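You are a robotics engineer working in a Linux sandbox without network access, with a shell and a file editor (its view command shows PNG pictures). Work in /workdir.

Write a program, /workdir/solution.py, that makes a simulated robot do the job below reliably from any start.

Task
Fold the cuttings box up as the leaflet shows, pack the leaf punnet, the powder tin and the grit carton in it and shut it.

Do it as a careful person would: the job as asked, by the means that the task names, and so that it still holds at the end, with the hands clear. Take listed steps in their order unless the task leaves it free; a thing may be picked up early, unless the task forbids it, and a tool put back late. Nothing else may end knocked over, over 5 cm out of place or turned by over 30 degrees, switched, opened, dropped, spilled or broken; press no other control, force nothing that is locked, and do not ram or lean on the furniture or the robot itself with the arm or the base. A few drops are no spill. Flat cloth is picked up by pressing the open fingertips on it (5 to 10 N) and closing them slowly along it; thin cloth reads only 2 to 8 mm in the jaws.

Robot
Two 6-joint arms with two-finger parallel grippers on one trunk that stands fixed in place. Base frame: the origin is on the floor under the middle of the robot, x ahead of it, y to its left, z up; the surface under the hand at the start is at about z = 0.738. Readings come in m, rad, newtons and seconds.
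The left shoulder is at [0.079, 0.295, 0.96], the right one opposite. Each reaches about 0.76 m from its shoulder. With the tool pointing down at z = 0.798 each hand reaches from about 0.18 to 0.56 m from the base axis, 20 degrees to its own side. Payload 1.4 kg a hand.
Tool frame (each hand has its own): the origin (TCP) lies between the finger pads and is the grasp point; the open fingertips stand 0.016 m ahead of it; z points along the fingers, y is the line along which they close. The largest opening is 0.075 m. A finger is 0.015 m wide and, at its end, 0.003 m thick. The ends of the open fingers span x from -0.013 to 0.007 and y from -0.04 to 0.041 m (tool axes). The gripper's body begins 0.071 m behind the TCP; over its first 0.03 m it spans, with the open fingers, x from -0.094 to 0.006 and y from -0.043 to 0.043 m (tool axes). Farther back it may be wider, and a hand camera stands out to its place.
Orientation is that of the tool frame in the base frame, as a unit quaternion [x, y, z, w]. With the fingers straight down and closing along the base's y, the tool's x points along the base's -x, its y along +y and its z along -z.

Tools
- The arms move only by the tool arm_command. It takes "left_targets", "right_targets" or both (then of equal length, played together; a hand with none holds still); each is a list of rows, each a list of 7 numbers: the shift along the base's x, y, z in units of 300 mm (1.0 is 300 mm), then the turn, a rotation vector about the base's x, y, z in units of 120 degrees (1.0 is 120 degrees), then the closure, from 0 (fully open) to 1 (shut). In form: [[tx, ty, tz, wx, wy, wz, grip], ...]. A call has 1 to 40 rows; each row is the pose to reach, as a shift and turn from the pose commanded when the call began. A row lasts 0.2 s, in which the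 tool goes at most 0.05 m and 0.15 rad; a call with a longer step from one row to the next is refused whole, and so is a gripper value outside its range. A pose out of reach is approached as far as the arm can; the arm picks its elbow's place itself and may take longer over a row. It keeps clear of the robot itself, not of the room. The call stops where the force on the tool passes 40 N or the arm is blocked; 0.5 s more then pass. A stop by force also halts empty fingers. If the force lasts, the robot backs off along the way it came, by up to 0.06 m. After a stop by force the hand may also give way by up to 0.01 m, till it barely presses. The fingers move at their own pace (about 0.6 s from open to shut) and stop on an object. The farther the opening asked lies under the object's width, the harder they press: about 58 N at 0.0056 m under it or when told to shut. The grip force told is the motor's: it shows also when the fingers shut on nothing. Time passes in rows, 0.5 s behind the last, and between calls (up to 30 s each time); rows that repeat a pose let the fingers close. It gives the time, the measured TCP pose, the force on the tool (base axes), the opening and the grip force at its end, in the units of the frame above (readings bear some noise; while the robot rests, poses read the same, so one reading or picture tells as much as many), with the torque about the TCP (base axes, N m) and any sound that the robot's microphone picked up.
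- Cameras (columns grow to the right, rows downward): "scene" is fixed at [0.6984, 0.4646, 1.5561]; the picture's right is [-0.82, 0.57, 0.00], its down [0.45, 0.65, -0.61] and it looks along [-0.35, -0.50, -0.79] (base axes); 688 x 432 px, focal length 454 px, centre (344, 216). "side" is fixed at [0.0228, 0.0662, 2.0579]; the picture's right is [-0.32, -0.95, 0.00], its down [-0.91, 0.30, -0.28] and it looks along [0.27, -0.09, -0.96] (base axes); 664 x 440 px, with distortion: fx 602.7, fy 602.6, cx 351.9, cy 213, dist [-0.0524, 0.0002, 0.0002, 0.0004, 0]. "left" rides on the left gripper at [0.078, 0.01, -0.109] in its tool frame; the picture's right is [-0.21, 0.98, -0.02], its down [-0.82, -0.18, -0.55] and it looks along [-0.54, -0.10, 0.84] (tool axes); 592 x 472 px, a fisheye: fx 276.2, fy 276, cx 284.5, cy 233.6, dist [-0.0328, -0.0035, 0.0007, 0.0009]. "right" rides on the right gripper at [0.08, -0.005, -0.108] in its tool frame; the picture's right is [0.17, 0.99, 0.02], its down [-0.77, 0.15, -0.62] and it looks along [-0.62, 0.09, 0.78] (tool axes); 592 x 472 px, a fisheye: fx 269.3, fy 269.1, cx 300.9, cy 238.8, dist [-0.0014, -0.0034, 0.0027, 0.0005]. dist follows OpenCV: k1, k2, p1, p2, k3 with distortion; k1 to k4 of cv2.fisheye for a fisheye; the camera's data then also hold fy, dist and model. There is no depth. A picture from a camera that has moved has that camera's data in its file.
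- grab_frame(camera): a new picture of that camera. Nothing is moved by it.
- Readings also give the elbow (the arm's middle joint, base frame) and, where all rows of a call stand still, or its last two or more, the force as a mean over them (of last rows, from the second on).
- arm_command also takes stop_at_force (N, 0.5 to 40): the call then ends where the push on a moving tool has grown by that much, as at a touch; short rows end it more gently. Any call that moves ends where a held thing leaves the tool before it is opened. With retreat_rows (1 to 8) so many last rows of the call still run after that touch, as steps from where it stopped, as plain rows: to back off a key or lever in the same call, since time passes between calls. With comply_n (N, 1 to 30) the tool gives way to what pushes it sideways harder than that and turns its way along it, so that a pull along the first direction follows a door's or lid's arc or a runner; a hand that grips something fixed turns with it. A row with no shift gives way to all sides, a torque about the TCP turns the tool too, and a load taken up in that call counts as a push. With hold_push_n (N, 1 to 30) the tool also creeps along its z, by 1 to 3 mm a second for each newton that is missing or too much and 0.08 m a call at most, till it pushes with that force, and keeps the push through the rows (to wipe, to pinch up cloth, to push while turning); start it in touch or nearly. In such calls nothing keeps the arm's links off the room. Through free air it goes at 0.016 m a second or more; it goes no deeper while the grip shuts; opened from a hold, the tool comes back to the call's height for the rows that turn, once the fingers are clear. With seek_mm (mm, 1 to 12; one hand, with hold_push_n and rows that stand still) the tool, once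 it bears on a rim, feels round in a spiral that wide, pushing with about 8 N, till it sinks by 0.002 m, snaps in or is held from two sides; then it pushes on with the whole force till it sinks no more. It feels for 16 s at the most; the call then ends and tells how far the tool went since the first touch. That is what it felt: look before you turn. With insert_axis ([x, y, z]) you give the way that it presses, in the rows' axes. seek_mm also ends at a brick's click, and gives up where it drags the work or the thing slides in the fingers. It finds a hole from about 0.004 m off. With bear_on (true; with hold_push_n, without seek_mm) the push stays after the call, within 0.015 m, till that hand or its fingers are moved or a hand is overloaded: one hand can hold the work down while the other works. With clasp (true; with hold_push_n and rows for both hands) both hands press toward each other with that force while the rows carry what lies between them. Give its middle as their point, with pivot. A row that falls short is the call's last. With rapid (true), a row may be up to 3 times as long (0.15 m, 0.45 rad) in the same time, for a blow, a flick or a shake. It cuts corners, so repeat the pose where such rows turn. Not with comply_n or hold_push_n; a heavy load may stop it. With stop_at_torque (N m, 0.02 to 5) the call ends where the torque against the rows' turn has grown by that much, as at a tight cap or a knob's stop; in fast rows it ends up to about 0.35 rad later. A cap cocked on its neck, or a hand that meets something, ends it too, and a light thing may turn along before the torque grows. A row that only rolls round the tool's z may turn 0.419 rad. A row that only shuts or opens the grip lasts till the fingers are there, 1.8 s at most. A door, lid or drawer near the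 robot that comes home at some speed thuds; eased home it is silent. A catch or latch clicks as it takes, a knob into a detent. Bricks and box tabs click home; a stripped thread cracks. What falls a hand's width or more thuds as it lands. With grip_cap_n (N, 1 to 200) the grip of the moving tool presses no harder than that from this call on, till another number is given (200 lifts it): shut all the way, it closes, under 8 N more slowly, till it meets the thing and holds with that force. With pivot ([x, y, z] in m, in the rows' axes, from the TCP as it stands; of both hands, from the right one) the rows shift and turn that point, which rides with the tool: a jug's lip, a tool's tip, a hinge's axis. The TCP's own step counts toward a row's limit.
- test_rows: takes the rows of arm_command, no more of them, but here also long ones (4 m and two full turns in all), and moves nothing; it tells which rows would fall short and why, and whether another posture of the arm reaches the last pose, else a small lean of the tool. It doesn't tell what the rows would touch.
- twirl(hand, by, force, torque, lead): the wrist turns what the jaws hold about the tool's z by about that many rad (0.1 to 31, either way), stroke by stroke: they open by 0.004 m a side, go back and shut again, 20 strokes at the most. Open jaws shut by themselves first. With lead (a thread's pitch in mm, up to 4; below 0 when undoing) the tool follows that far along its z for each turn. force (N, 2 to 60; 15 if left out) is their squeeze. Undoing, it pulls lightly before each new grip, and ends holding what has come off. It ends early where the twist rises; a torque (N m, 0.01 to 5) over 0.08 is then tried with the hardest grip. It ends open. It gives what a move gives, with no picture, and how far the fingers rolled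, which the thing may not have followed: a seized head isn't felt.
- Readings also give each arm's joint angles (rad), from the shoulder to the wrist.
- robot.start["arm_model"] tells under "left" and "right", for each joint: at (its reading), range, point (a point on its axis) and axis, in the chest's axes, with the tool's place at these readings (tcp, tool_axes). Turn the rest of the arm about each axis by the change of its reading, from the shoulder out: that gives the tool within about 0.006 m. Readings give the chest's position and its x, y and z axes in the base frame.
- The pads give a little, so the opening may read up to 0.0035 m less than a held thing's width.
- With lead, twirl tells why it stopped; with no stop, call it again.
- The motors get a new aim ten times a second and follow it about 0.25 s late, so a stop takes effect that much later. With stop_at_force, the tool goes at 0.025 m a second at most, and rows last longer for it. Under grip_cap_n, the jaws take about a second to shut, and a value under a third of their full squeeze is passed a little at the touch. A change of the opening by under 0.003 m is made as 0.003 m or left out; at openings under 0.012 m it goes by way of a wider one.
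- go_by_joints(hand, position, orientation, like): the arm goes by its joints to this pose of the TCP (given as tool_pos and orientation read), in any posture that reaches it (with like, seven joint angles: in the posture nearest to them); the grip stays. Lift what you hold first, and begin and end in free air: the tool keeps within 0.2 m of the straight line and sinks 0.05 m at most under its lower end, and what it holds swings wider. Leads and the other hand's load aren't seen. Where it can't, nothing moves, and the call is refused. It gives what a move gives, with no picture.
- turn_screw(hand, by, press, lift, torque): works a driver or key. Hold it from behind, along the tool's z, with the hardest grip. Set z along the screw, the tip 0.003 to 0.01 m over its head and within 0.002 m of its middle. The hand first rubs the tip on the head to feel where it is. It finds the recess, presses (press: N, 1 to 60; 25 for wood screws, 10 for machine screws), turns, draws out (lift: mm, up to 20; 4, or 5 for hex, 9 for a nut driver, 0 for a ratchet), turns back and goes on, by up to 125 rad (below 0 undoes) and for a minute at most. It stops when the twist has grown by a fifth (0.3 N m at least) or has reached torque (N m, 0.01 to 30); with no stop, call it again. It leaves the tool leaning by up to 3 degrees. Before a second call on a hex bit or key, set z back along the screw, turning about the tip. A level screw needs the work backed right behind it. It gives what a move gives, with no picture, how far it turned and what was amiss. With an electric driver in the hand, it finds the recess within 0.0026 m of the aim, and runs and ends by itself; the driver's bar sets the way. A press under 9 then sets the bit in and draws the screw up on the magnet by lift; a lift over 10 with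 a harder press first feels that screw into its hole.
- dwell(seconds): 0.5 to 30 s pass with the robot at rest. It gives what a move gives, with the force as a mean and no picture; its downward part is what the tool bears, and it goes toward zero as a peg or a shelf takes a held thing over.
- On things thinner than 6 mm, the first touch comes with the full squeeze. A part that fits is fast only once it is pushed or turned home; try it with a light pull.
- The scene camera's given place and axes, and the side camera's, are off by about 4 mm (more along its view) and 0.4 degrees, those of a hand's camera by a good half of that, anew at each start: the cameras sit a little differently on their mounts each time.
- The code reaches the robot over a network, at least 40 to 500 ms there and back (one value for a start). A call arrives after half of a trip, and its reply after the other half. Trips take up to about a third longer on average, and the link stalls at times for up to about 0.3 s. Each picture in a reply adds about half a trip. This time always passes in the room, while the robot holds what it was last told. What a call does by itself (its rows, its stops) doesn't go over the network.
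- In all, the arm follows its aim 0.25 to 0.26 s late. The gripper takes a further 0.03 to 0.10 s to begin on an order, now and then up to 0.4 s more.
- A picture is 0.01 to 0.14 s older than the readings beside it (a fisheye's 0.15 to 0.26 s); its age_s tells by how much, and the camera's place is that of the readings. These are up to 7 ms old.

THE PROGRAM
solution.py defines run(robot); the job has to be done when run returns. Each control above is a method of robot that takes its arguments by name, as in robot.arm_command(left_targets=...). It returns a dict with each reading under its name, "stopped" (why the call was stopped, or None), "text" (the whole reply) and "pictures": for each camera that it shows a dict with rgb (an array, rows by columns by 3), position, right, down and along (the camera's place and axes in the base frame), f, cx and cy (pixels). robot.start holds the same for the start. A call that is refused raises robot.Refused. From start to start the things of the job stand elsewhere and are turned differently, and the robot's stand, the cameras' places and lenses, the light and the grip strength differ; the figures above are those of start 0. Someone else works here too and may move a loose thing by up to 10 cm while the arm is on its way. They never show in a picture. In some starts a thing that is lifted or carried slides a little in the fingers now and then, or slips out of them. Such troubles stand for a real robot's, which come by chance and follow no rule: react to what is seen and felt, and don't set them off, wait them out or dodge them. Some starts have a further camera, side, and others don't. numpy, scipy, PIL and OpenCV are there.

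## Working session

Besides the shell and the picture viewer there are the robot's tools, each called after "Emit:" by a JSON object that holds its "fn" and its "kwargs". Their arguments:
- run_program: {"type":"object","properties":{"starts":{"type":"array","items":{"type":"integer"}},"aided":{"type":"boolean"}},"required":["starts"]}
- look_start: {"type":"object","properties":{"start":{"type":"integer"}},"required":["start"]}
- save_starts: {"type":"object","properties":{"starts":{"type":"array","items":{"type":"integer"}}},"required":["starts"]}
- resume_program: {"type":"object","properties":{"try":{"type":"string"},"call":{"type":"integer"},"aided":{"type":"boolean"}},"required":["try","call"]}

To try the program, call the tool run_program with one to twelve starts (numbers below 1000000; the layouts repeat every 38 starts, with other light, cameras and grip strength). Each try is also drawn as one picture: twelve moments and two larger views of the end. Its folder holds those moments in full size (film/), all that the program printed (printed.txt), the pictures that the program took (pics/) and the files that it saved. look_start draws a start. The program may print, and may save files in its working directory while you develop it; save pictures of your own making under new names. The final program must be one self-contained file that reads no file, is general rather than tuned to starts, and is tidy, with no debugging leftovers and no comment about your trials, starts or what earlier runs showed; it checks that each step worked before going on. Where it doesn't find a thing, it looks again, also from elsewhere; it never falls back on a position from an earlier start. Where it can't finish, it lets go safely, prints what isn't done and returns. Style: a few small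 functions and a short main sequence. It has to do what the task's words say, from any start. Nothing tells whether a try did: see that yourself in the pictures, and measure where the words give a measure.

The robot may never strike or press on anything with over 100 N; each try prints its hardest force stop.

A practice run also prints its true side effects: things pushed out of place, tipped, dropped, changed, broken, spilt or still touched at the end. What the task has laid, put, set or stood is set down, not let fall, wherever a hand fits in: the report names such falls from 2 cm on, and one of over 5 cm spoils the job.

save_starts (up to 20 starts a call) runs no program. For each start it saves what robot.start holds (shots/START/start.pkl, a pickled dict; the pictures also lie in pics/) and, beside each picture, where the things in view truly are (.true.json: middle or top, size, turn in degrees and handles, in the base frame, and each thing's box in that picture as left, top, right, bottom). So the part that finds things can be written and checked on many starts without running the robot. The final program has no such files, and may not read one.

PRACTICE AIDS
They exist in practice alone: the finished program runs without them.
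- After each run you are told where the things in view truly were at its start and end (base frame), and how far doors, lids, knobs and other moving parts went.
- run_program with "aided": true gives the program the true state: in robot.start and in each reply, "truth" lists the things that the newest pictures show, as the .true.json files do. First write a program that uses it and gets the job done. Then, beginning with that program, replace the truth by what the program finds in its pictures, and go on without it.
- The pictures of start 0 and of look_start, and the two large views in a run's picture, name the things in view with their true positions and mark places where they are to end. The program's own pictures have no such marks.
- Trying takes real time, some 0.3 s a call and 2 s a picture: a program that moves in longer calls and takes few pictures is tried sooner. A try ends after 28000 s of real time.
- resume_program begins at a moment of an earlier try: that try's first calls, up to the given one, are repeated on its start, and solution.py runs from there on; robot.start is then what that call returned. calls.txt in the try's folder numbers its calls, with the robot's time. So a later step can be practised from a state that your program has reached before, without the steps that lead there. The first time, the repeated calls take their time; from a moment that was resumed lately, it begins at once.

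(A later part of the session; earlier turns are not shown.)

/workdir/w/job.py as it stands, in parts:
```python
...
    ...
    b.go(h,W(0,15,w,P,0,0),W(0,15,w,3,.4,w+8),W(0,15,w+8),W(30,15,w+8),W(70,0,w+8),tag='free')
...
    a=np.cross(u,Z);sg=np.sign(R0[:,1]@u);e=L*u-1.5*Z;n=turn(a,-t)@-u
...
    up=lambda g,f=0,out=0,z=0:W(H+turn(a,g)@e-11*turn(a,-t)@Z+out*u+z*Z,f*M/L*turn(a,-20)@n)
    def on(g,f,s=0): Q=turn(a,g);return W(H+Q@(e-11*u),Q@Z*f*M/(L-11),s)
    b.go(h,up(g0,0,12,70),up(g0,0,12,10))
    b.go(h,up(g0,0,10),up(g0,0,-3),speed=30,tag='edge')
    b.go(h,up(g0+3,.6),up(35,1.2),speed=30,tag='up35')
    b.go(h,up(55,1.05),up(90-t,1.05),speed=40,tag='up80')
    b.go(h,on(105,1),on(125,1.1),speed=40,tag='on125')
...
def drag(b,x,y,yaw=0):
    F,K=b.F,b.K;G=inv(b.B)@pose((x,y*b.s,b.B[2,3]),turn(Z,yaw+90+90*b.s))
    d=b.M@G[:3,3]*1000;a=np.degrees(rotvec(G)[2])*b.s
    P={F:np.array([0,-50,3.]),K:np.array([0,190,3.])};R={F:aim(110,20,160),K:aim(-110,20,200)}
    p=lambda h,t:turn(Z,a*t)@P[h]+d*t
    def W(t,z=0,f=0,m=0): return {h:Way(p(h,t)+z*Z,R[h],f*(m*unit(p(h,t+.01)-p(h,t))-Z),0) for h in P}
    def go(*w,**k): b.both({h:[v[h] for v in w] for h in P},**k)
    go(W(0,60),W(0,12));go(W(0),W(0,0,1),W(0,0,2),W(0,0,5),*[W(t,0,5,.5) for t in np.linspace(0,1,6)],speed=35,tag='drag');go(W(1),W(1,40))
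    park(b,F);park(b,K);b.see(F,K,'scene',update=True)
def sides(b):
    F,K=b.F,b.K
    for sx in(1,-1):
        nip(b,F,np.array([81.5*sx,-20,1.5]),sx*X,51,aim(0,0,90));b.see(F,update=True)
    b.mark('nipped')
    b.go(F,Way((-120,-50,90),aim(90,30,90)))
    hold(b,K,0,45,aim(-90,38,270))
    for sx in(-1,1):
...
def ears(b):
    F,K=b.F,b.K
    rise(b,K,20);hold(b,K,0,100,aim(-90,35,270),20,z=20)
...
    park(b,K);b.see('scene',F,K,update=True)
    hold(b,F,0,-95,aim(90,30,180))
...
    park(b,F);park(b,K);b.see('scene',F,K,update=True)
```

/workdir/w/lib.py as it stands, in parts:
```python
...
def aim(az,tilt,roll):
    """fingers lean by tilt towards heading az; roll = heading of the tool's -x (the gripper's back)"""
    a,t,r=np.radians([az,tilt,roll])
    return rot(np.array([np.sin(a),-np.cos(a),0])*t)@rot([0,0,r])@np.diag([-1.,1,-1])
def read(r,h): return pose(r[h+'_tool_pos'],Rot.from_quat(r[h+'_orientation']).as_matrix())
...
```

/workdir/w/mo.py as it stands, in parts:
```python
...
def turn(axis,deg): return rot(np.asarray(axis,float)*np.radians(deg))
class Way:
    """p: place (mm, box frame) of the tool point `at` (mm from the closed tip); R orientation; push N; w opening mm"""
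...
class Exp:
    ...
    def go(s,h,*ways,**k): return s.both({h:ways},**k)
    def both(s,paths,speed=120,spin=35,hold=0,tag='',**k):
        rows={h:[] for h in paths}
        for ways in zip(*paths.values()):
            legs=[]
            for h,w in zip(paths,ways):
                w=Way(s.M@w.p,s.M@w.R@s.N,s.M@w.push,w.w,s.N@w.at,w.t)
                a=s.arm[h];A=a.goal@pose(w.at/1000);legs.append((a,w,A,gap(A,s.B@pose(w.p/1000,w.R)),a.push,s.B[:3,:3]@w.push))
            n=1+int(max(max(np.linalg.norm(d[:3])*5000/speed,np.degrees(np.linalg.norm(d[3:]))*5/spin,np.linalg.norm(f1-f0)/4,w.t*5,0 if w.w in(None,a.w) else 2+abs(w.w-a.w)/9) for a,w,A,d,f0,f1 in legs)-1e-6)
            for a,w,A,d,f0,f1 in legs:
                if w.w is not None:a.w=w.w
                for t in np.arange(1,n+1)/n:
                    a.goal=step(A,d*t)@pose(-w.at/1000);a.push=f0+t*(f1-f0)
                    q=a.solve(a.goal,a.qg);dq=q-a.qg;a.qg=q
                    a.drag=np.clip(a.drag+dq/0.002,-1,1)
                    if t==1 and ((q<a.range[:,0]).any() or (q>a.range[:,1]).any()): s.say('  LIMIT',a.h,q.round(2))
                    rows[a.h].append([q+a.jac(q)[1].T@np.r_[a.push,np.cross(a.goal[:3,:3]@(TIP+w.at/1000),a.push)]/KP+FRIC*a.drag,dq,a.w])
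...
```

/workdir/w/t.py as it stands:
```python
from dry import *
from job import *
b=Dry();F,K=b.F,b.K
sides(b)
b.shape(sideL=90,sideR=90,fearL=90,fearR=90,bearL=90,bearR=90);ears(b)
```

```bash
cd /workdir
python - <<'EOF'
s=open('w/job.py').read()
new='''def ear(b,h,sx,sy,top=143,T=6):
    H=np.array([81.5*sx,66*sy,0]);R=aim(0,0,180-90*sx*sy)
    def on(g,w,z=30,out=0,t=0,lag=0): Q=turn(Z,g*sx*sy);return Way(H+Q@(out*sx,46*sy,z),turn(Z,(g+lag)*sx*sy)@R,w=w,t=t)
    b.go(h,on(0,50,70,8,lag=5),on(0,50,30,8,lag=5))
    b.go(h,on(3,0,out=2,lag=2),tag='pinch',grip_cap_n=20)
    for g in(45,90): b.go(h,on(g-22,0),on(g,0),tag='ear%d'%g)
    b.go(h,on(108,0),on(125,0),on(top,0),on(top,0,t=T),tag='ear')
    b.go(h,on(120,0),on(95,0),on(86,0),on(86,16),on(86,16,70),tag='free')
'''
s=s[:s.index('def ear(')]+new+s[s.index('def drag'):]
s=s.replace("ear(b,F,sx,-1,aim(90,20,90))","ear(b,F,sx,-1)").replace("ear(b,K,sx,1,aim(-90,20,270))","ear(b,K,sx,1)")
s=s.replace("for sx in(1,-1): ear(","for sx in(-1,1): ear(")
s=s.replace("top=153,T=6","top=146,T=8,hard=2.6").replace("M=160,g0=15","M=160,g0=15,hard=1.4").replace("on(top,1.4),on(top,1.4,T)","on(top,hard,.4),on(top,hard,T)").replace("(3*np.sign(-R0[2,0].round(2))","(6*np.sign(-R0[2,0].round(2))")
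open('w/job.py','w').write(s)
s=open('w/mo.py').read()
s=s.replace("np.linalg.norm(f1-f0)/4,w.t*5)","np.linalg.norm(f1-f0)/4,w.t*5,0 if w.w in(None,a.w) else 2+abs(w.w-a.w)/9)")
open('w/mo.py','w').write(s)
EOF
cd w; sh dr; python t.py | tail -32
```

```text
ear    F arms   19  j6   39  xmin 0.317 card   1 fearL[-12   8 -20]
free   F arms   26  j4   33  xmin 0.316 card   1 fearL[ -6   8 -20]
ear    F arms    5  j4   47  xmin 0.242 card   1 fearR[  6   8 -20]
free   F arms    8  j4   42  xmin 0.242 card   1 fearR[  6   8 -20]
       K arms  169  j6   -6  xmin 0.241 card  27 bearR[ 6 25  0]
pinch  K arms  198  j6   -5  xmin 0.254 card  40 bearR[  6   8 -20]
       F arms  117  j4   31  xmin 0.248 card  14 fearL[-32 -35 -30]
pinch  F arms  131  j4   39  xmin 0.416 card  16 sideL[-32   0 -30]
ear45  F arms  125  j4   39  xmin 0.345 card   8 fearL[-28  -9 -25]
ear90  F arms  126  j4   40  xmin 0.317 card   1 fearL[ -6  -8 -20]
ear    F arms   19  j6   39  xmin 0.317 card   1 fearL[-12   8 -20]
free   F arms   26  j4   33  xmin 0.316 card   1 fearL[ -6   8 -20]
       F arms  142  j6   10  xmin 0.241 card  26 fearR[  6 -25   0]
pinch  F arms  157  j6   10  xmin 0.254 card  39 fearR[  6  -8 -20]
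ear45  F arms  158  j6   17  xmin 0.247 card  22 fearR[  6  -9 -25]
ear90  F arms  108  j4   50  xmin 0.242 card   1 fearR[  6  -8 -20]
ear    F arms    5  j4   47  xmin 0.242 card   1 fearR[  6   8 -20]
free   F arms    8  j4   42  xmin 0.242 card   1 fearR[  6   8 -20]
       K arms   96  j3   58  xmin 0.335 card  14 back[  6  -8 -20]
       K arms  105  j4   32  xmin 0.319 card  76 bearL[-20  -6 -15]
       F arms  267  j4   46  xmin 0.274 card  23 front[-20   6 -15]
hold   F arms  370  j5   59  xmin 0.282 card  11 front[-20   6 -15]
       K arms  149  j4   21  xmin 0.357 card  15 bearL[-32  35 -30]
pinch  K arms  147  j4   29  xmin 0.416 card  16 sideL[-36   0 -35]
ear45  K arms  143  j4   29  xmin 0.345 card   8 bearL[-28   9 -25]
ear90  K arms  144  j4   30  xmin 0.317 card   0 bearL[-20   0 -15]
ear    K arms   57  j4   30  xmin 0.317 card   1 bearL[-24  -8 -20]
free   K arms  109  j4   23  xmin 0.316 card   0 bearL[-20   0 -15]
       K arms  169  j6   -6  xmin 0.241 card  27 bearR[ 6 25  0]
pinch  K arms  198  j6   -5  xmin 0.254 card  40 bearR[  6   8 -20]
ear45  K arms  198  j6    2  xmin 0.247 card  23 bearR[  6   9 -25]
ear90  K arms  141  j4   42  xmin 0.242 card   2 bearR[  6   8 -20]
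ear    K arms   42  j4   37  xmin 0.242 card   2 bearR[  6  -8 -20]
free   K arms   42  j4   35  xmin 0.242 card   2 bearR[  6  -8 -20]
       F arms  128  j4   53  xmin 0.282 card  11 front[-20   6 -15]
       F arms  129  j4   31  xmin 0.367 card  68 fearL[-20  -6 -15]
       K arms  136  j4   34  xmin 0.333 card  38 bearR[-15  13 -10]
       K arms  147  j4   32  xmin 0.337 card  49 bearR[-15  13 -10]
```

```bash
cd /workdir && python - <<'EOF'
s=open('w/job.py').read()
s=s.replace("on(0,50,70,8,lag=5),on(0,50,30,8,lag=5)","on(0,54,70,6,lag=10+10*sx),on(0,54,30,6,lag=10+10*sx)").replace("on(3,0,out=2,lag=2)","on(8+8*sx,0,out=2,lag=2+2*sx)").replace("hold(b,K,0,100,","hold(b,K,0,145,")
open('w/job.py','w').write(s)
EOF
cd w; sh dr
```

```text
(no output)
```

Emit:
{"fn": "run_program", "kwargs": {"starts": [8,23], "aided": true}}

```text
start 8: the program ran to its end; ended at 244 s after 86 calls; force stops 0; side effects: none; picture: runs/037_start8/film.png
truly, at the start (base frame, m): cuttings box middle [0.362, 0.004, 0.738], turned 9.0 degrees; leaf punnet middle [0.302, 0.389, 0.747], turned -18.0 degrees; cuttings box inside top [0.362, 0.005, 0.739], turned 9.0 degrees; powder tin middle [0.399, -0.397, 0.747], turned -16.0 degrees; grit carton middle [0.509, 0.319, 0.746], turned 33.0 degrees; cuttings box left front ear middle [0.271, -0.107, 0.738], turned to -0.0 degrees (shut 90.0, open 0.0); cuttings box left side middle [0.256, -0.013, 0.738], turned to -0.0 degrees (shut 90.0, open 0.0); cuttings box front wall middle [0.377, -0.09, 0.738], turned to -0.0 degrees (shut 90.0, open 0.0); cuttings box lid middle [0.333, 0.186, 0.738], turned to 0.0 degrees (shut 90.0, open 0.0); cuttings box wall top middle [0.381, -0.118, 0.738],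 turned to -0.0 degrees (shut 90.0, open 0.0); cuttings box left lid wing middle [0.238, 0.174, 0.738], turned to 0.0 degrees (shut 90.0, open 0.0); cuttings box back wall middle [0.347, 0.097, 0.738], turned to -0.0 degrees (shut 90.0, open 0.0); cuttings box left back ear middle [0.241, 0.08, 0.738], turned to 0.0 degrees (shut 90.0, open 0.0); cuttings box inner wall middle [0.386, -0.146, 0.738], turned to -0.0 degrees (shut 90.0, open 0.0); cuttings box lid flap middle [0.32, 0.27, 0.738], turned to 0.0 degrees (shut 90.0, open 0.0); cuttings box right lid wing middle [0.427, 0.204, 0.738], turned to 0.0 degrees (shut 90.0, open 0.0)
truly, at the end (base frame, m): cuttings box middle [0.375, -0.043, 0.738], turned 2.0 degrees; leaf punnet middle [0.302, 0.389, 0.747], turned -18.0 degrees; cuttings box inside top [0.375, -0.041, 0.739], turned 2.0 degrees; powder tin middle [0.399, -0.397, 0.747], turned -16.0 degrees; grit carton middle [0.509, 0.319, 0.746], turned 33.0 degrees; cuttings box lid flap middle [0.368, 0.226, 0.738], turned to 0.0 degrees (shut 90.0, open 0.0); cuttings box inner wall middle [0.38, -0.195, 0.738], turned to -0.0 degrees (shut 90.0, open 0.0); cuttings box wall top middle [0.379, -0.166, 0.738], turned to 0.2 degrees (shut 90.0, open 0.0); cuttings box front wall middle [0.378, -0.137, 0.738], turned to 0.0 degrees (shut 90.0, open 0.0); cuttings box left front ear middle [0.322, -0.113, 0.766], turned to 83.9 degrees (shut 90.0, open 0.0); cuttings box lid middle [0.37, 0.142, 0.738], turned to 0.0 degrees (shut 90.0, open 0.0); cuttings box right front ear middle [0.432, -0.11, 0.766], turned to 83.3 degrees (shut 90.0, open 0.0); cuttings box right lid wing middle [0.466, 0.147, 0.738], turned to 0.1 degrees (shut 90.0, open 0.0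); cuttings box left lid wing middle [0.274, 0.142, 0.738], turned to 0.1 degrees (shut 90.0, open 0.0); cuttings box left side middle [0.291, -0.045, 0.763], turned to 84.5 degrees (shut 90.0, open 0.0); cuttings box right side middle [0.459, -0.04, 0.764], turned to 85.7 degrees (shut 90.0, open 0.0)
truly, parts that move: cuttings box left front ear turns from 90 (shut) to 0 (open) degrees: -0 at the start, -15 to 143.3 on the way, 83.9 at the end; cuttings box left side turns from 90 (shut) to 0 (open) degrees: -0 at the start, -0 to 141.8 on the way, 84.5 at the end; cuttings box front wall turns from 90 (shut) to 0 (open) degrees: -0 at the start, -0 to 0.7 on the way, 0 at the end; cuttings box lid turns from 90 (shut) to 0 (open) degrees: 0 at the start, 0 to 1.8 on the way, 0 at the end; cuttings box wall top turns from 90 (shut) to 0 (open) degrees: -0 at the start, -0 to 0.2 on the way, 0.2 at the end; cuttings box left lid wing turns from 90 (shut) to 0 (open) degrees: 0 at the start, 0 to 0.1 on the way, 0.1 at the end; cuttings box back wall turns from 90 (shut) to 0 (open) degrees: -0 at the start, -2.5 to -0 on the way, -0.1 at the end; cuttings box left back ear turns from 90 (shut) to 0 (open) degrees: 0 at the start, -14.9 to 143.2 on the way, 83.8 at the end

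start 23: the program ran to its end; ended at 248 s after 86 calls; force stops 0; side effects: none; picture: runs/037_start23/film.png
truly, at the start (base frame, m): cuttings box middle [0.337, 0.042, 0.733], turned -179.0 degrees; leaf punnet middle [0.285, 0.298, 0.742], turned -20.0 degrees; cuttings box inside top [0.337, 0.04, 0.735], turned -179.0 degrees; powder tin middle [0.382, 0.264, 0.743], turned 85.0 degrees; grit carton middle [0.371, -0.407, 0.742], turned 44.0 degrees; cuttings box inner wall middle [0.334, 0.194, 0.733], turned to -0.0 degrees (shut 90.0, open 0.0); cuttings box wall top middle [0.335, 0.166, 0.733], turned to -0.0 degrees (shut 90.0, open 0.0); cuttings box front wall middle [0.335, 0.137, 0.733], turned to -0.0 degrees (shut 90.0, open 0.0); cuttings box right back ear middle [0.231, -0.054, 0.733], turned to 0.0 degrees (shut 90.0, open 0.0); cuttings box left front ear middle [0.442, 0.139, 0.733], turned to -0.0 degrees (shut 90.0, open 0.0); cuttings box right lid wing middle [0.244, -0.147, 0.733], turned to 0.0 degrees (shut 90.0, open 0.0); cuttings box right front ear middle [0.228, 0.135, 0.733], turned to -0.0 degrees (shut 90.0, open 0.0); cuttings box back wall middle [0.338, -0.053, 0.733], turned to -0.0 degrees (shut 90.0, open 0.0); cuttings box lid middle [0.34, -0.142, 0.733], turned to 0.0 degrees (shut 90.0, open 0.0); cuttings box right side middle [0.23, 0.04, 0.733], turned to -0.0 degrees (shut 90.0, open 0.0); cuttings box left side middle [0.444, 0.044, 0.733], turned to -0.0 degrees (shut 90.0, open 0.0)
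truly, at the end (base frame, m): cuttings box middle [0.368, 0.046, 0.733], turned -179.0 degrees; leaf punnet middle [0.285, 0.298, 0.742], turned -20.0 degrees; cuttings box inside top [0.368, 0.044, 0.735], turned -179.0 degrees; powder tin middle [0.382, 0.264, 0.743], turned 85.0 degrees; grit carton middle [0.371, -0.407, 0.742], turned 44.0 degrees; cuttings box lid flap middle [0.37, -0.224, 0.733], turned to 0.1 degrees (shut 90.0, open 0.0); cuttings box inner wall middle [0.366, 0.198, 0.734], turned to 0.1 degrees (shut 90.0, open 0.0); cuttings box wall top middle [0.366, 0.169, 0.733], turned to 0.6 degrees (shut 90.0, open 0.0); cuttings box front wall middle [0.367, 0.14, 0.733], turned to 0.0 degrees (shut 90.0, open 0.0); cuttings box right front ear middle [0.312, 0.114, 0.761], turned to 84.0 degrees (shut 90.0, open 0.0); cuttings box left front ear middle [0.421, 0.115, 0.761], turned to 83.4 degrees (shut 90.0, open 0.0); cuttings box lid middle [0.369, -0.139, 0.733], turned to 0.0 degrees (shut 90.0, open 0.0); cuttings box left lid wing middle [0.466, -0.141, 0.733], turned to 0.2 degrees (shut 90.0, open 0.0); cuttings box right lid wing middle [0.273, -0.143, 0.733], turned to 0.1 degrees (shut 90.0, open 0.0); cuttings box right side middle [0.284, 0.045, 0.759], turned to 84.5 degrees (shut 90.0, open 0.0); cuttings box left side middle [0.451, 0.046, 0.759], turned to 85.6 degrees (shut 90.0, open 0.0)
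truly, parts that move: cuttings box inner wall turns from 90 (shut) to 0 (open) degrees: -0 at the start, -0 to 0.1 on the way, 0.1 at the end; cuttings box wall top turns from 90 (shut) to 0 (open) degrees: -0 at the start, -0 to 0.6 on the way, 0.6 at the end; cuttings box front wall turns from 90 (shut) to 0 (open) degrees: -0 at the start, -0 to 0.7 on the way, 0 at the end; cuttings box right back ear turns from 90 (shut) to 0 (open) degrees: 0 at the start, -15.9 to 142.7 on the way, 83.5 at the end; cuttings box left front ear turns from 90 (shut) to 0 (open) degrees: -0 at the start, -20.7 to 142.8 on the way, 83.4 at the end; cuttings box right lid wing turns from 90 (shut) to 0 (open) degrees: 0 at the start, 0 to 0.1 on the way, 0.1 at the end; cuttings box right front ear turns from 90 (shut) to 0 (open) degrees: -0 at the start, -15.9 to 143.4 on the way, 84 at the end; cuttings box back wall turns from 90 (shut) to 0 (open) degrees: -0 at the start, -2.6 to 0.4 on the way, -0 at the end
```

```bash
cd /workdir && ./lg | grep -v -e drag -e up35 -e up80 -e on125 -e shut | sed -E 's/want \[[^]]*\] //'
```

```text
== runs/037_start23/log.txt
10 box [-31. -1. 1.] -179.0 0 
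13 nip1 l off [ 0 -1 -3] F [ 5 0 25] w 53.2 sideR=19
14 nip2 l off [-21 2 -13] F [ 3 -1 22] w 0.0 sideR=4
15 free l off [ 2 0 -1] F [-2 0 -1] w 64.4 sideR=6
16 box [-1. -0. 1.] -179.0 0 
19 nip1 l off [ 7 0 -6] F [-6 1 23] w 52.8 sideL=18
20 nip2 l off [ 25 -2 -15] F [-4 1 22] w 3.5 sideL=5
21 free l off [0 0 0] F [ 8 -6 -1] w 64.0 sideL=6
22 box [ 1. -0. 1.] -180.0 0 
MARK nipped 22
25 hold r off [ 8 6 -6] F [ 0 1 26] w 0.0 
27 edge l off [-4 1 0] F [-4 1 0] w 49.3 sideL=8
32 over l off [6 0 0] F [-6 0 7] w 49.7 fearL=-21 sideL=144 bearL=-21
33 free l off [-2 1 2] F [ 1 0 -1] w 49.3 fearL=-8 sideL=85 bearL=-8
35 box [-0. -2. 1.] -179.0 0 
37 edge l off [ 4 0 -2] F [ 3 -1 1] w 49.3 
42 over l off [-1 1 0] F [ 7 -1 9] w 49.3 fearR=-16 sideR=142 bearR=-16
43 free l off [-1 3 3] F [ 1 -1 -1] w 49.3 fearR=-4 sideR=84 bearR=-4
45 box [-1. -0. 1.] -180.0 0 
MARK sides 45
48 hold r off [3 3 1] F [ 2 2 25] w 0.0 
50 pinch l off [0 0 0] F [ 4 -2 0] w 18.2 fearL=-6
51 ear45 l off [-1 1 0] F [-4 2 1] w 2.4 fearL=44 sideL=90
52 ear90 l off [-1 0 0] F [0 0 1] w 2.4 fearL=89
53 ear l off [0 0 0] F [-1 0 1] w 2.4 fearL=143
54 free l off [-2 1 2] F [ 3 -1 -2] w 15.4 fearL=84 sideL=85
56 pinch l off [ 2 -2 -2] F [ 5 -2 1] w 24.5 fearR=5
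57 ear45 l off [0 0 0] F [ 3 -2 1] w 2.1 fearR=45 sideR=90
58 ear90 l off [ 0 1 -1] F [-3 1 -2] w 2.1 fearR=90
59 ear l off [ 1 2 -2] F [-1 1 -1] w 2.1 lid=2 back=-3 fearR=143
60 free l off [-1 1 1] F [-4 2 -2] w 16.1 lid=0 back=-0 fearR=84 sideR=84
65 box [ 1. -1. 1.] -179.0 0 
67 hold l off [ 4 -3 -4] F [-1 0 26] w 0.0 
69 pinch r off [2 0 1] F [5 5 0] w 24.5 
70 ear45 r off [-1 -1 1] F [-9 -4 0] w 2.4 sideL=90 bearL=45
71 ear90 r off [0 0 0] F [-5 -4 1] w 2.4 bearL=90
72 ear r off [-1 -2 0] F [-1 -1 0] w 2.4 bearL=144
73 free r off [1 0 1] F [ 0 0 -1] w 15.4 sideL=86 bearL=84
75 pinch r off [2 1 0] F [4 1 1] w 20.6 bearR=6
76 ear45 r off [ 0 1 -1] F [4 4 2] w 2.4 sideR=89 bearR=45
77 ear90 r off [1 0 0] F [-2 -3 -1] w 2.4 bearR=89
78 ear r off [ 1 -1 -1] F [1 2 0] w 2.4 bearR=143
79 free r off [-2 0 1] F [-5 -3 -2] w 16.4 sideR=84 bearR=84
86 box [ 0. -0. 1.] -179.0 0 
MARK ears 86
== runs/037_start8/log.txt
10 box [ 8. -45. 1.] 2.0 0 
13 nip1 r off [ 0 -1 -4] F [ 5 0 24] w 51.8 sideL=18
14 nip2 r off [ 0 -2 -5] F [ 4 1 24] w 47.0 sideL=28
15 free r off [ 1 -1 0] F [-1 0 -2] w 64.1 sideL=8
16 box [-1. -0. 1.] 2.0 0 
19 nip1 r off [ 9 2 -8] F [-6 2 22] w 55.2 sideR=19
20 nip2 r off [11 2 -9] F [-5 1 22] w 54.5 sideR=29
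21 free r off [ 1 -2 -3] F [12 -7 0] w 63.6 sideR=12
22 box [-0. -0. 1.] 2.0 0 
MARK nipped 22
25 hold l off [ 9 6 -5] F [ 1 2 26] w 0.0 
27 edge r off [-4 1 0] F [-5 1 -1] w 48.7 sideR=14
32 over r off [6 0 0] F [-6 1 7] w 49.0 fearR=-21 sideR=144 bearR=-21
33 free r off [-1 0 2] F [1 0 0] w 48.6 fearR=-9 sideR=85 bearR=-9
35 box [ 0. -3. 1.] 2.0 0 
37 edge r off [ 4 0 -1] F [ 4 -1 2] w 48.7 
42 over r off [-1 -1 0] F [6 0 9] w 48.9 fearL=-15 sideL=142 bearL=-15
43 free r off [-1 1 2] F [ 3 -3 -1] w 48.6 fearL=-2 sideL=84 bearL=-1
45 box [ 1. -0. 1.] 2.0 0 
MARK sides 45
48 hold l off [7 4 0] F [ 1 1 24] w 0.0 
50 pinch r off [ 1 -1 0] F [ 6 -3 1] w 20.7 fearR=-6
51 ear45 r off [0 1 1] F [ 5 -4 1] w 2.5 fearR=44 sideR=90
52 ear90 r off [0 0 1] F [ 3 -1 2] w 2.5 fearR=89
53 ear r off [0 1 1] F [0 0 1] w 2.5 fearR=143
54 free r off [-2 -1 2] F [ 2 -1 -1] w 15.5 fearR=83 sideR=85
56 pinch r off [ 2 -2 -1] F [-3 0 -1] w 20.9 fearL=7
57 ear45 r off [ 1 -1 -1] F [ 2 -1 0] w 2.5 fearL=45 sideL=89
58 ear90 r off [ 0 1 -1] F [ 2 -2 0] w 2.5 fearL=90
59 ear r off [ 0 2 -1] F [ 0 1 -1] w 2.7 lid=2 back=-2 fearL=143
60 free r off [-1 -1 2] F [ 2 0 -2] w 15.5 lid=0 back=-0 fearL=84 sideL=84
65 box [-1. -1. 1.] 1.0 0 
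67 hold r off [ 3 -3 -6] F [-2 1 24] w 0.0 
69 pinch l off [ 2 -1 1] F [7 5 0] w 21.1 bearR=-6
70 ear45 l off [-1 -2 0] F [-4 -2 0] w 2.5 sideR=90 bearR=44
71 ear90 l off [-2 1 0] F [-9 -7 0] w 2.5 bearR=90
72 ear l off [-1 0 0] F [-2 -1 0] w 2.5 bearR=143
73 free l off [0 0 2] F [ 7 5 -2] w 15.5 sideR=86 bearR=84
75 pinch l off [ 2 2 -1] F [5 2 1] w 20.7 bearL=6
76 ear45 l off [0 1 0] F [2 3 0] w 2.5 sideL=89 bearL=44
77 ear90 l off [ 0 -1 0] F [ 3 3 -1] w 2.5 bearL=90
78 ear l off [ 0 -3 -1] F [-1 -2 -1] w 2.5 bearL=143
79 free l off [-2 0 2] F [ 1 0 -2] w 15.5 sideL=84 bearL=84
86 box [-1. 0. 1.] 2.0 0 
MARK ears 86
```

```bash
cd /workdir && cat solution.py && cat lg && cat w/job.py
```

```text
import sys;sys.path.insert(0,'/workdir/w')
from job import *
def run(robot):
    b=Exp(robot);F,K=b.F,b.K
    drag(b,.38,.045);b.mark('drag')
    sides(b);b.mark('sides')
    ears(b);b.mark('ears')
    b.save()
#!/bin/bash
n=${1:-$(ls runs | tail -1 | cut -c1-3)}
for f in runs/${n}_*/log.txt; do echo "== $f"; grep -vE "^[0-9]+  [lr] want" $f | sed -E 's/ +/ /g' | cut -c1-${2:-220}; done
from mo import *
def hold(b,h,x,y,R,force=24,lean=(0,0,0),z=75):
    b.go(h,Way((x,y,z),R,w=0),Way((x,y,15),R));b.go(h,Way((x,y,3),R),Way((x,y,3),R,-2*Z,t=.4),Way((x,y,3),R,-force*Z+lean),speed=30,tag='hold')
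def rise(b,h,z=80):
    a=b.arm[h];T=inv(b.B)@a.goal;p=b.M@T[:3,3]*1000;R=b.M@T[:3,:3]@b.N
    b.go(h,Way(p,R),Way((*p[:2],max(z,p[2])),R))
def park(b,h):
    rise(b,h)
    b.go(h,Way((0,-210,130),aim(0,0,150)) if h==b.F else Way((0,310,130),aim(0,0,210)),speed=200)
def nip(b,h,H,u,L,R0,f=15,P=26,d=5,k=.2,A=.2):
    a=np.cross(u,Z);sg=np.sign(R0[:,1]@u);p=H-d*u+1.5*Z;w=L+d+5
    W=lambda z,g,w,push=0,t=0,cmd=None,k=0:Way(p+z*Z+turn(a,g)@u*w*k,turn(a,g)@R0,-push*Z-A*max(push-4,0)*u,w if cmd is None else cmd,(0,-sg*w*(.5-k),0),t)
    b.go(h,W(70,-3,w),W(12,-3,w))
    b.go(h,W(0,-3,w),W(0,-3,w,2,.4,k=k),W(0,-3,w,P,k=k),W(0,-3,w-5,P,1,0,k=k),speed=30,tag='shut',grip_cap_n=f)
    w=L+d
    b.go(h,W(0,14,w,P,0,0),W(0,14,w,P,4,0),spin=20,tag='nip1')
    b.go(h,W(0,24,w,P,2,0),W(0,24,w,P,2,0),spin=20,tag='nip2')
    b.go(h,W(0,15,w,P,0,0),W(0,15,w,3,.4,w+8),W(0,15,w+8),W(30,15,w+8),W(70,0,w+8),tag='free')
def swing(b,h,H,u,L,R0,w=48,t=10,top=172,T=0,M=160,g0=15,hard=1.4):
    a=np.cross(u,Z);sg=np.sign(R0[:,1]@u);e=L*u-1.5*Z;n=turn(a,-t)@-u
    W=lambda p,push=(0,0,0),s=0,w=w:Way(p,turn(a,-t)@R0,push,w,(6*np.sign(-R0[2,0].round(2)),w/2*sg,0),s)
    up=lambda g,f=0,out=0,z=0:W(H+turn(a,g)@e-11*turn(a,-t)@Z+out*u+z*Z,f*M/L*turn(a,-20)@n)
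    def on(g,f,s=0): Q=turn(a,g);return W(H+Q@(e-11*u),Q@Z*f*M/(L-11),s)
    b.go(h,up(g0,0,12,70),up(g0,0,12,10))
    b.go(h,up(g0,0,10),up(g0,0,-3),speed=30,tag='edge')
    b.go(h,up(g0+3,.6),up(35,1.2),speed=30,tag='up35')
    b.go(h,up(55,1.05),up(90-t,1.05),speed=40,tag='up80')
    b.go(h,on(105,1),on(125,1.1),speed=40,tag='on125')
    b.go(h,on((125+top)/2,1.2),on(top,hard,.4),on(top,hard,T),speed=40,tag='over')
    b.go(h,on(125,.5),on(100,.1),on(78,0),W(H+(L+20)*Z+12*u),speed=50,tag='free')
def ear(b,h,sx,sy,top=143,T=6):
    H=np.array([81.5*sx,66*sy,0]);R=aim(0,0,180-90*sx*sy)
    def on(g,w,z=30,out=0,t=0,lag=0): Q=turn(Z,g*sx*sy);return Way(H+Q@(out*sx,46*sy,z),turn(Z,(g+lag)*sx*sy)@R,w=w,t=t)
    b.go(h,on(0,54,70,6,lag=10+10*sx),on(0,54,30,6,lag=10+10*sx))
    b.go(h,on(8+8*sx,0,out=2,lag=2+2*sx),tag='pinch',grip_cap_n=20)
    for g in(45,90): b.go(h,on(g-22,0),on(g,0),tag='ear%d'%g)
    b.go(h,on(108,0),on(125,0),on(top,0),on(top,0,t=T),tag='ear')
    b.go(h,on(120,0),on(95,0),on(86,0),on(86,16),on(86,16,70),tag='free')
def drag(b,x,y,yaw=0):
    F,K=b.F,b.K;G=inv(b.B)@pose((x,y*b.s,b.B[2,3]),turn(Z,yaw+90+90*b.s))
    d=b.M@G[:3,3]*1000;a=np.degrees(rotvec(G)[2])*b.s
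    P={F:np.array([0,-50,3.]),K:np.array([0,190,3.])};R={F:aim(110,20,160),K:aim(-110,20,200)}
    p=lambda h,t:turn(Z,a*t)@P[h]+d*t
    def W(t,z=0,f=0,m=0): return {h:Way(p(h,t)+z*Z,R[h],f*(m*unit(p(h,t+.01)-p(h,t))-Z),0) for h in P}
    def go(*w,**k): b.both({h:[v[h] for v in w] for h in P},**k)
    go(W(0,60),W(0,12));go(W(0),W(0,0,1),W(0,0,2),W(0,0,5),*[W(t,0,5,.5) for t in np.linspace(0,1,6)],speed=35,tag='drag');go(W(1),W(1,40))
    park(b,F);park(b,K);b.see(F,K,'scene',update=True)
def sides(b):
    F,K=b.F,b.K
    for sx in(1,-1):
        nip(b,F,np.array([81.5*sx,-20,1.5]),sx*X,51,aim(0,0,90));b.see(F,update=True)
    b.mark('nipped')
    b.go(F,Way((-120,-50,90),aim(90,30,90)))
    hold(b,K,0,45,aim(-90,38,270))
    for sx in(-1,1):
        swing(b,F,np.array([81.5*sx,-40,1.5]),sx*X,51,aim(90,30,90),t=5 if sx<0 else 15,top=146,T=8,hard=2.6);rise(b,F,80);b.see(F,update=True)
def ears(b):
    F,K=b.F,b.K
    rise(b,K,20);hold(b,K,0,145,aim(-90,35,270),20,z=20)
    for sx in(-1,1): ear(b,F,sx,-1)
    park(b,K);b.see('scene',F,K,update=True)
    hold(b,F,0,-95,aim(90,30,180))
    for sx in(-1,1): ear(b,K,sx,1)
    park(b,F);park(b,K);b.see('scene',F,K,update=True)
```

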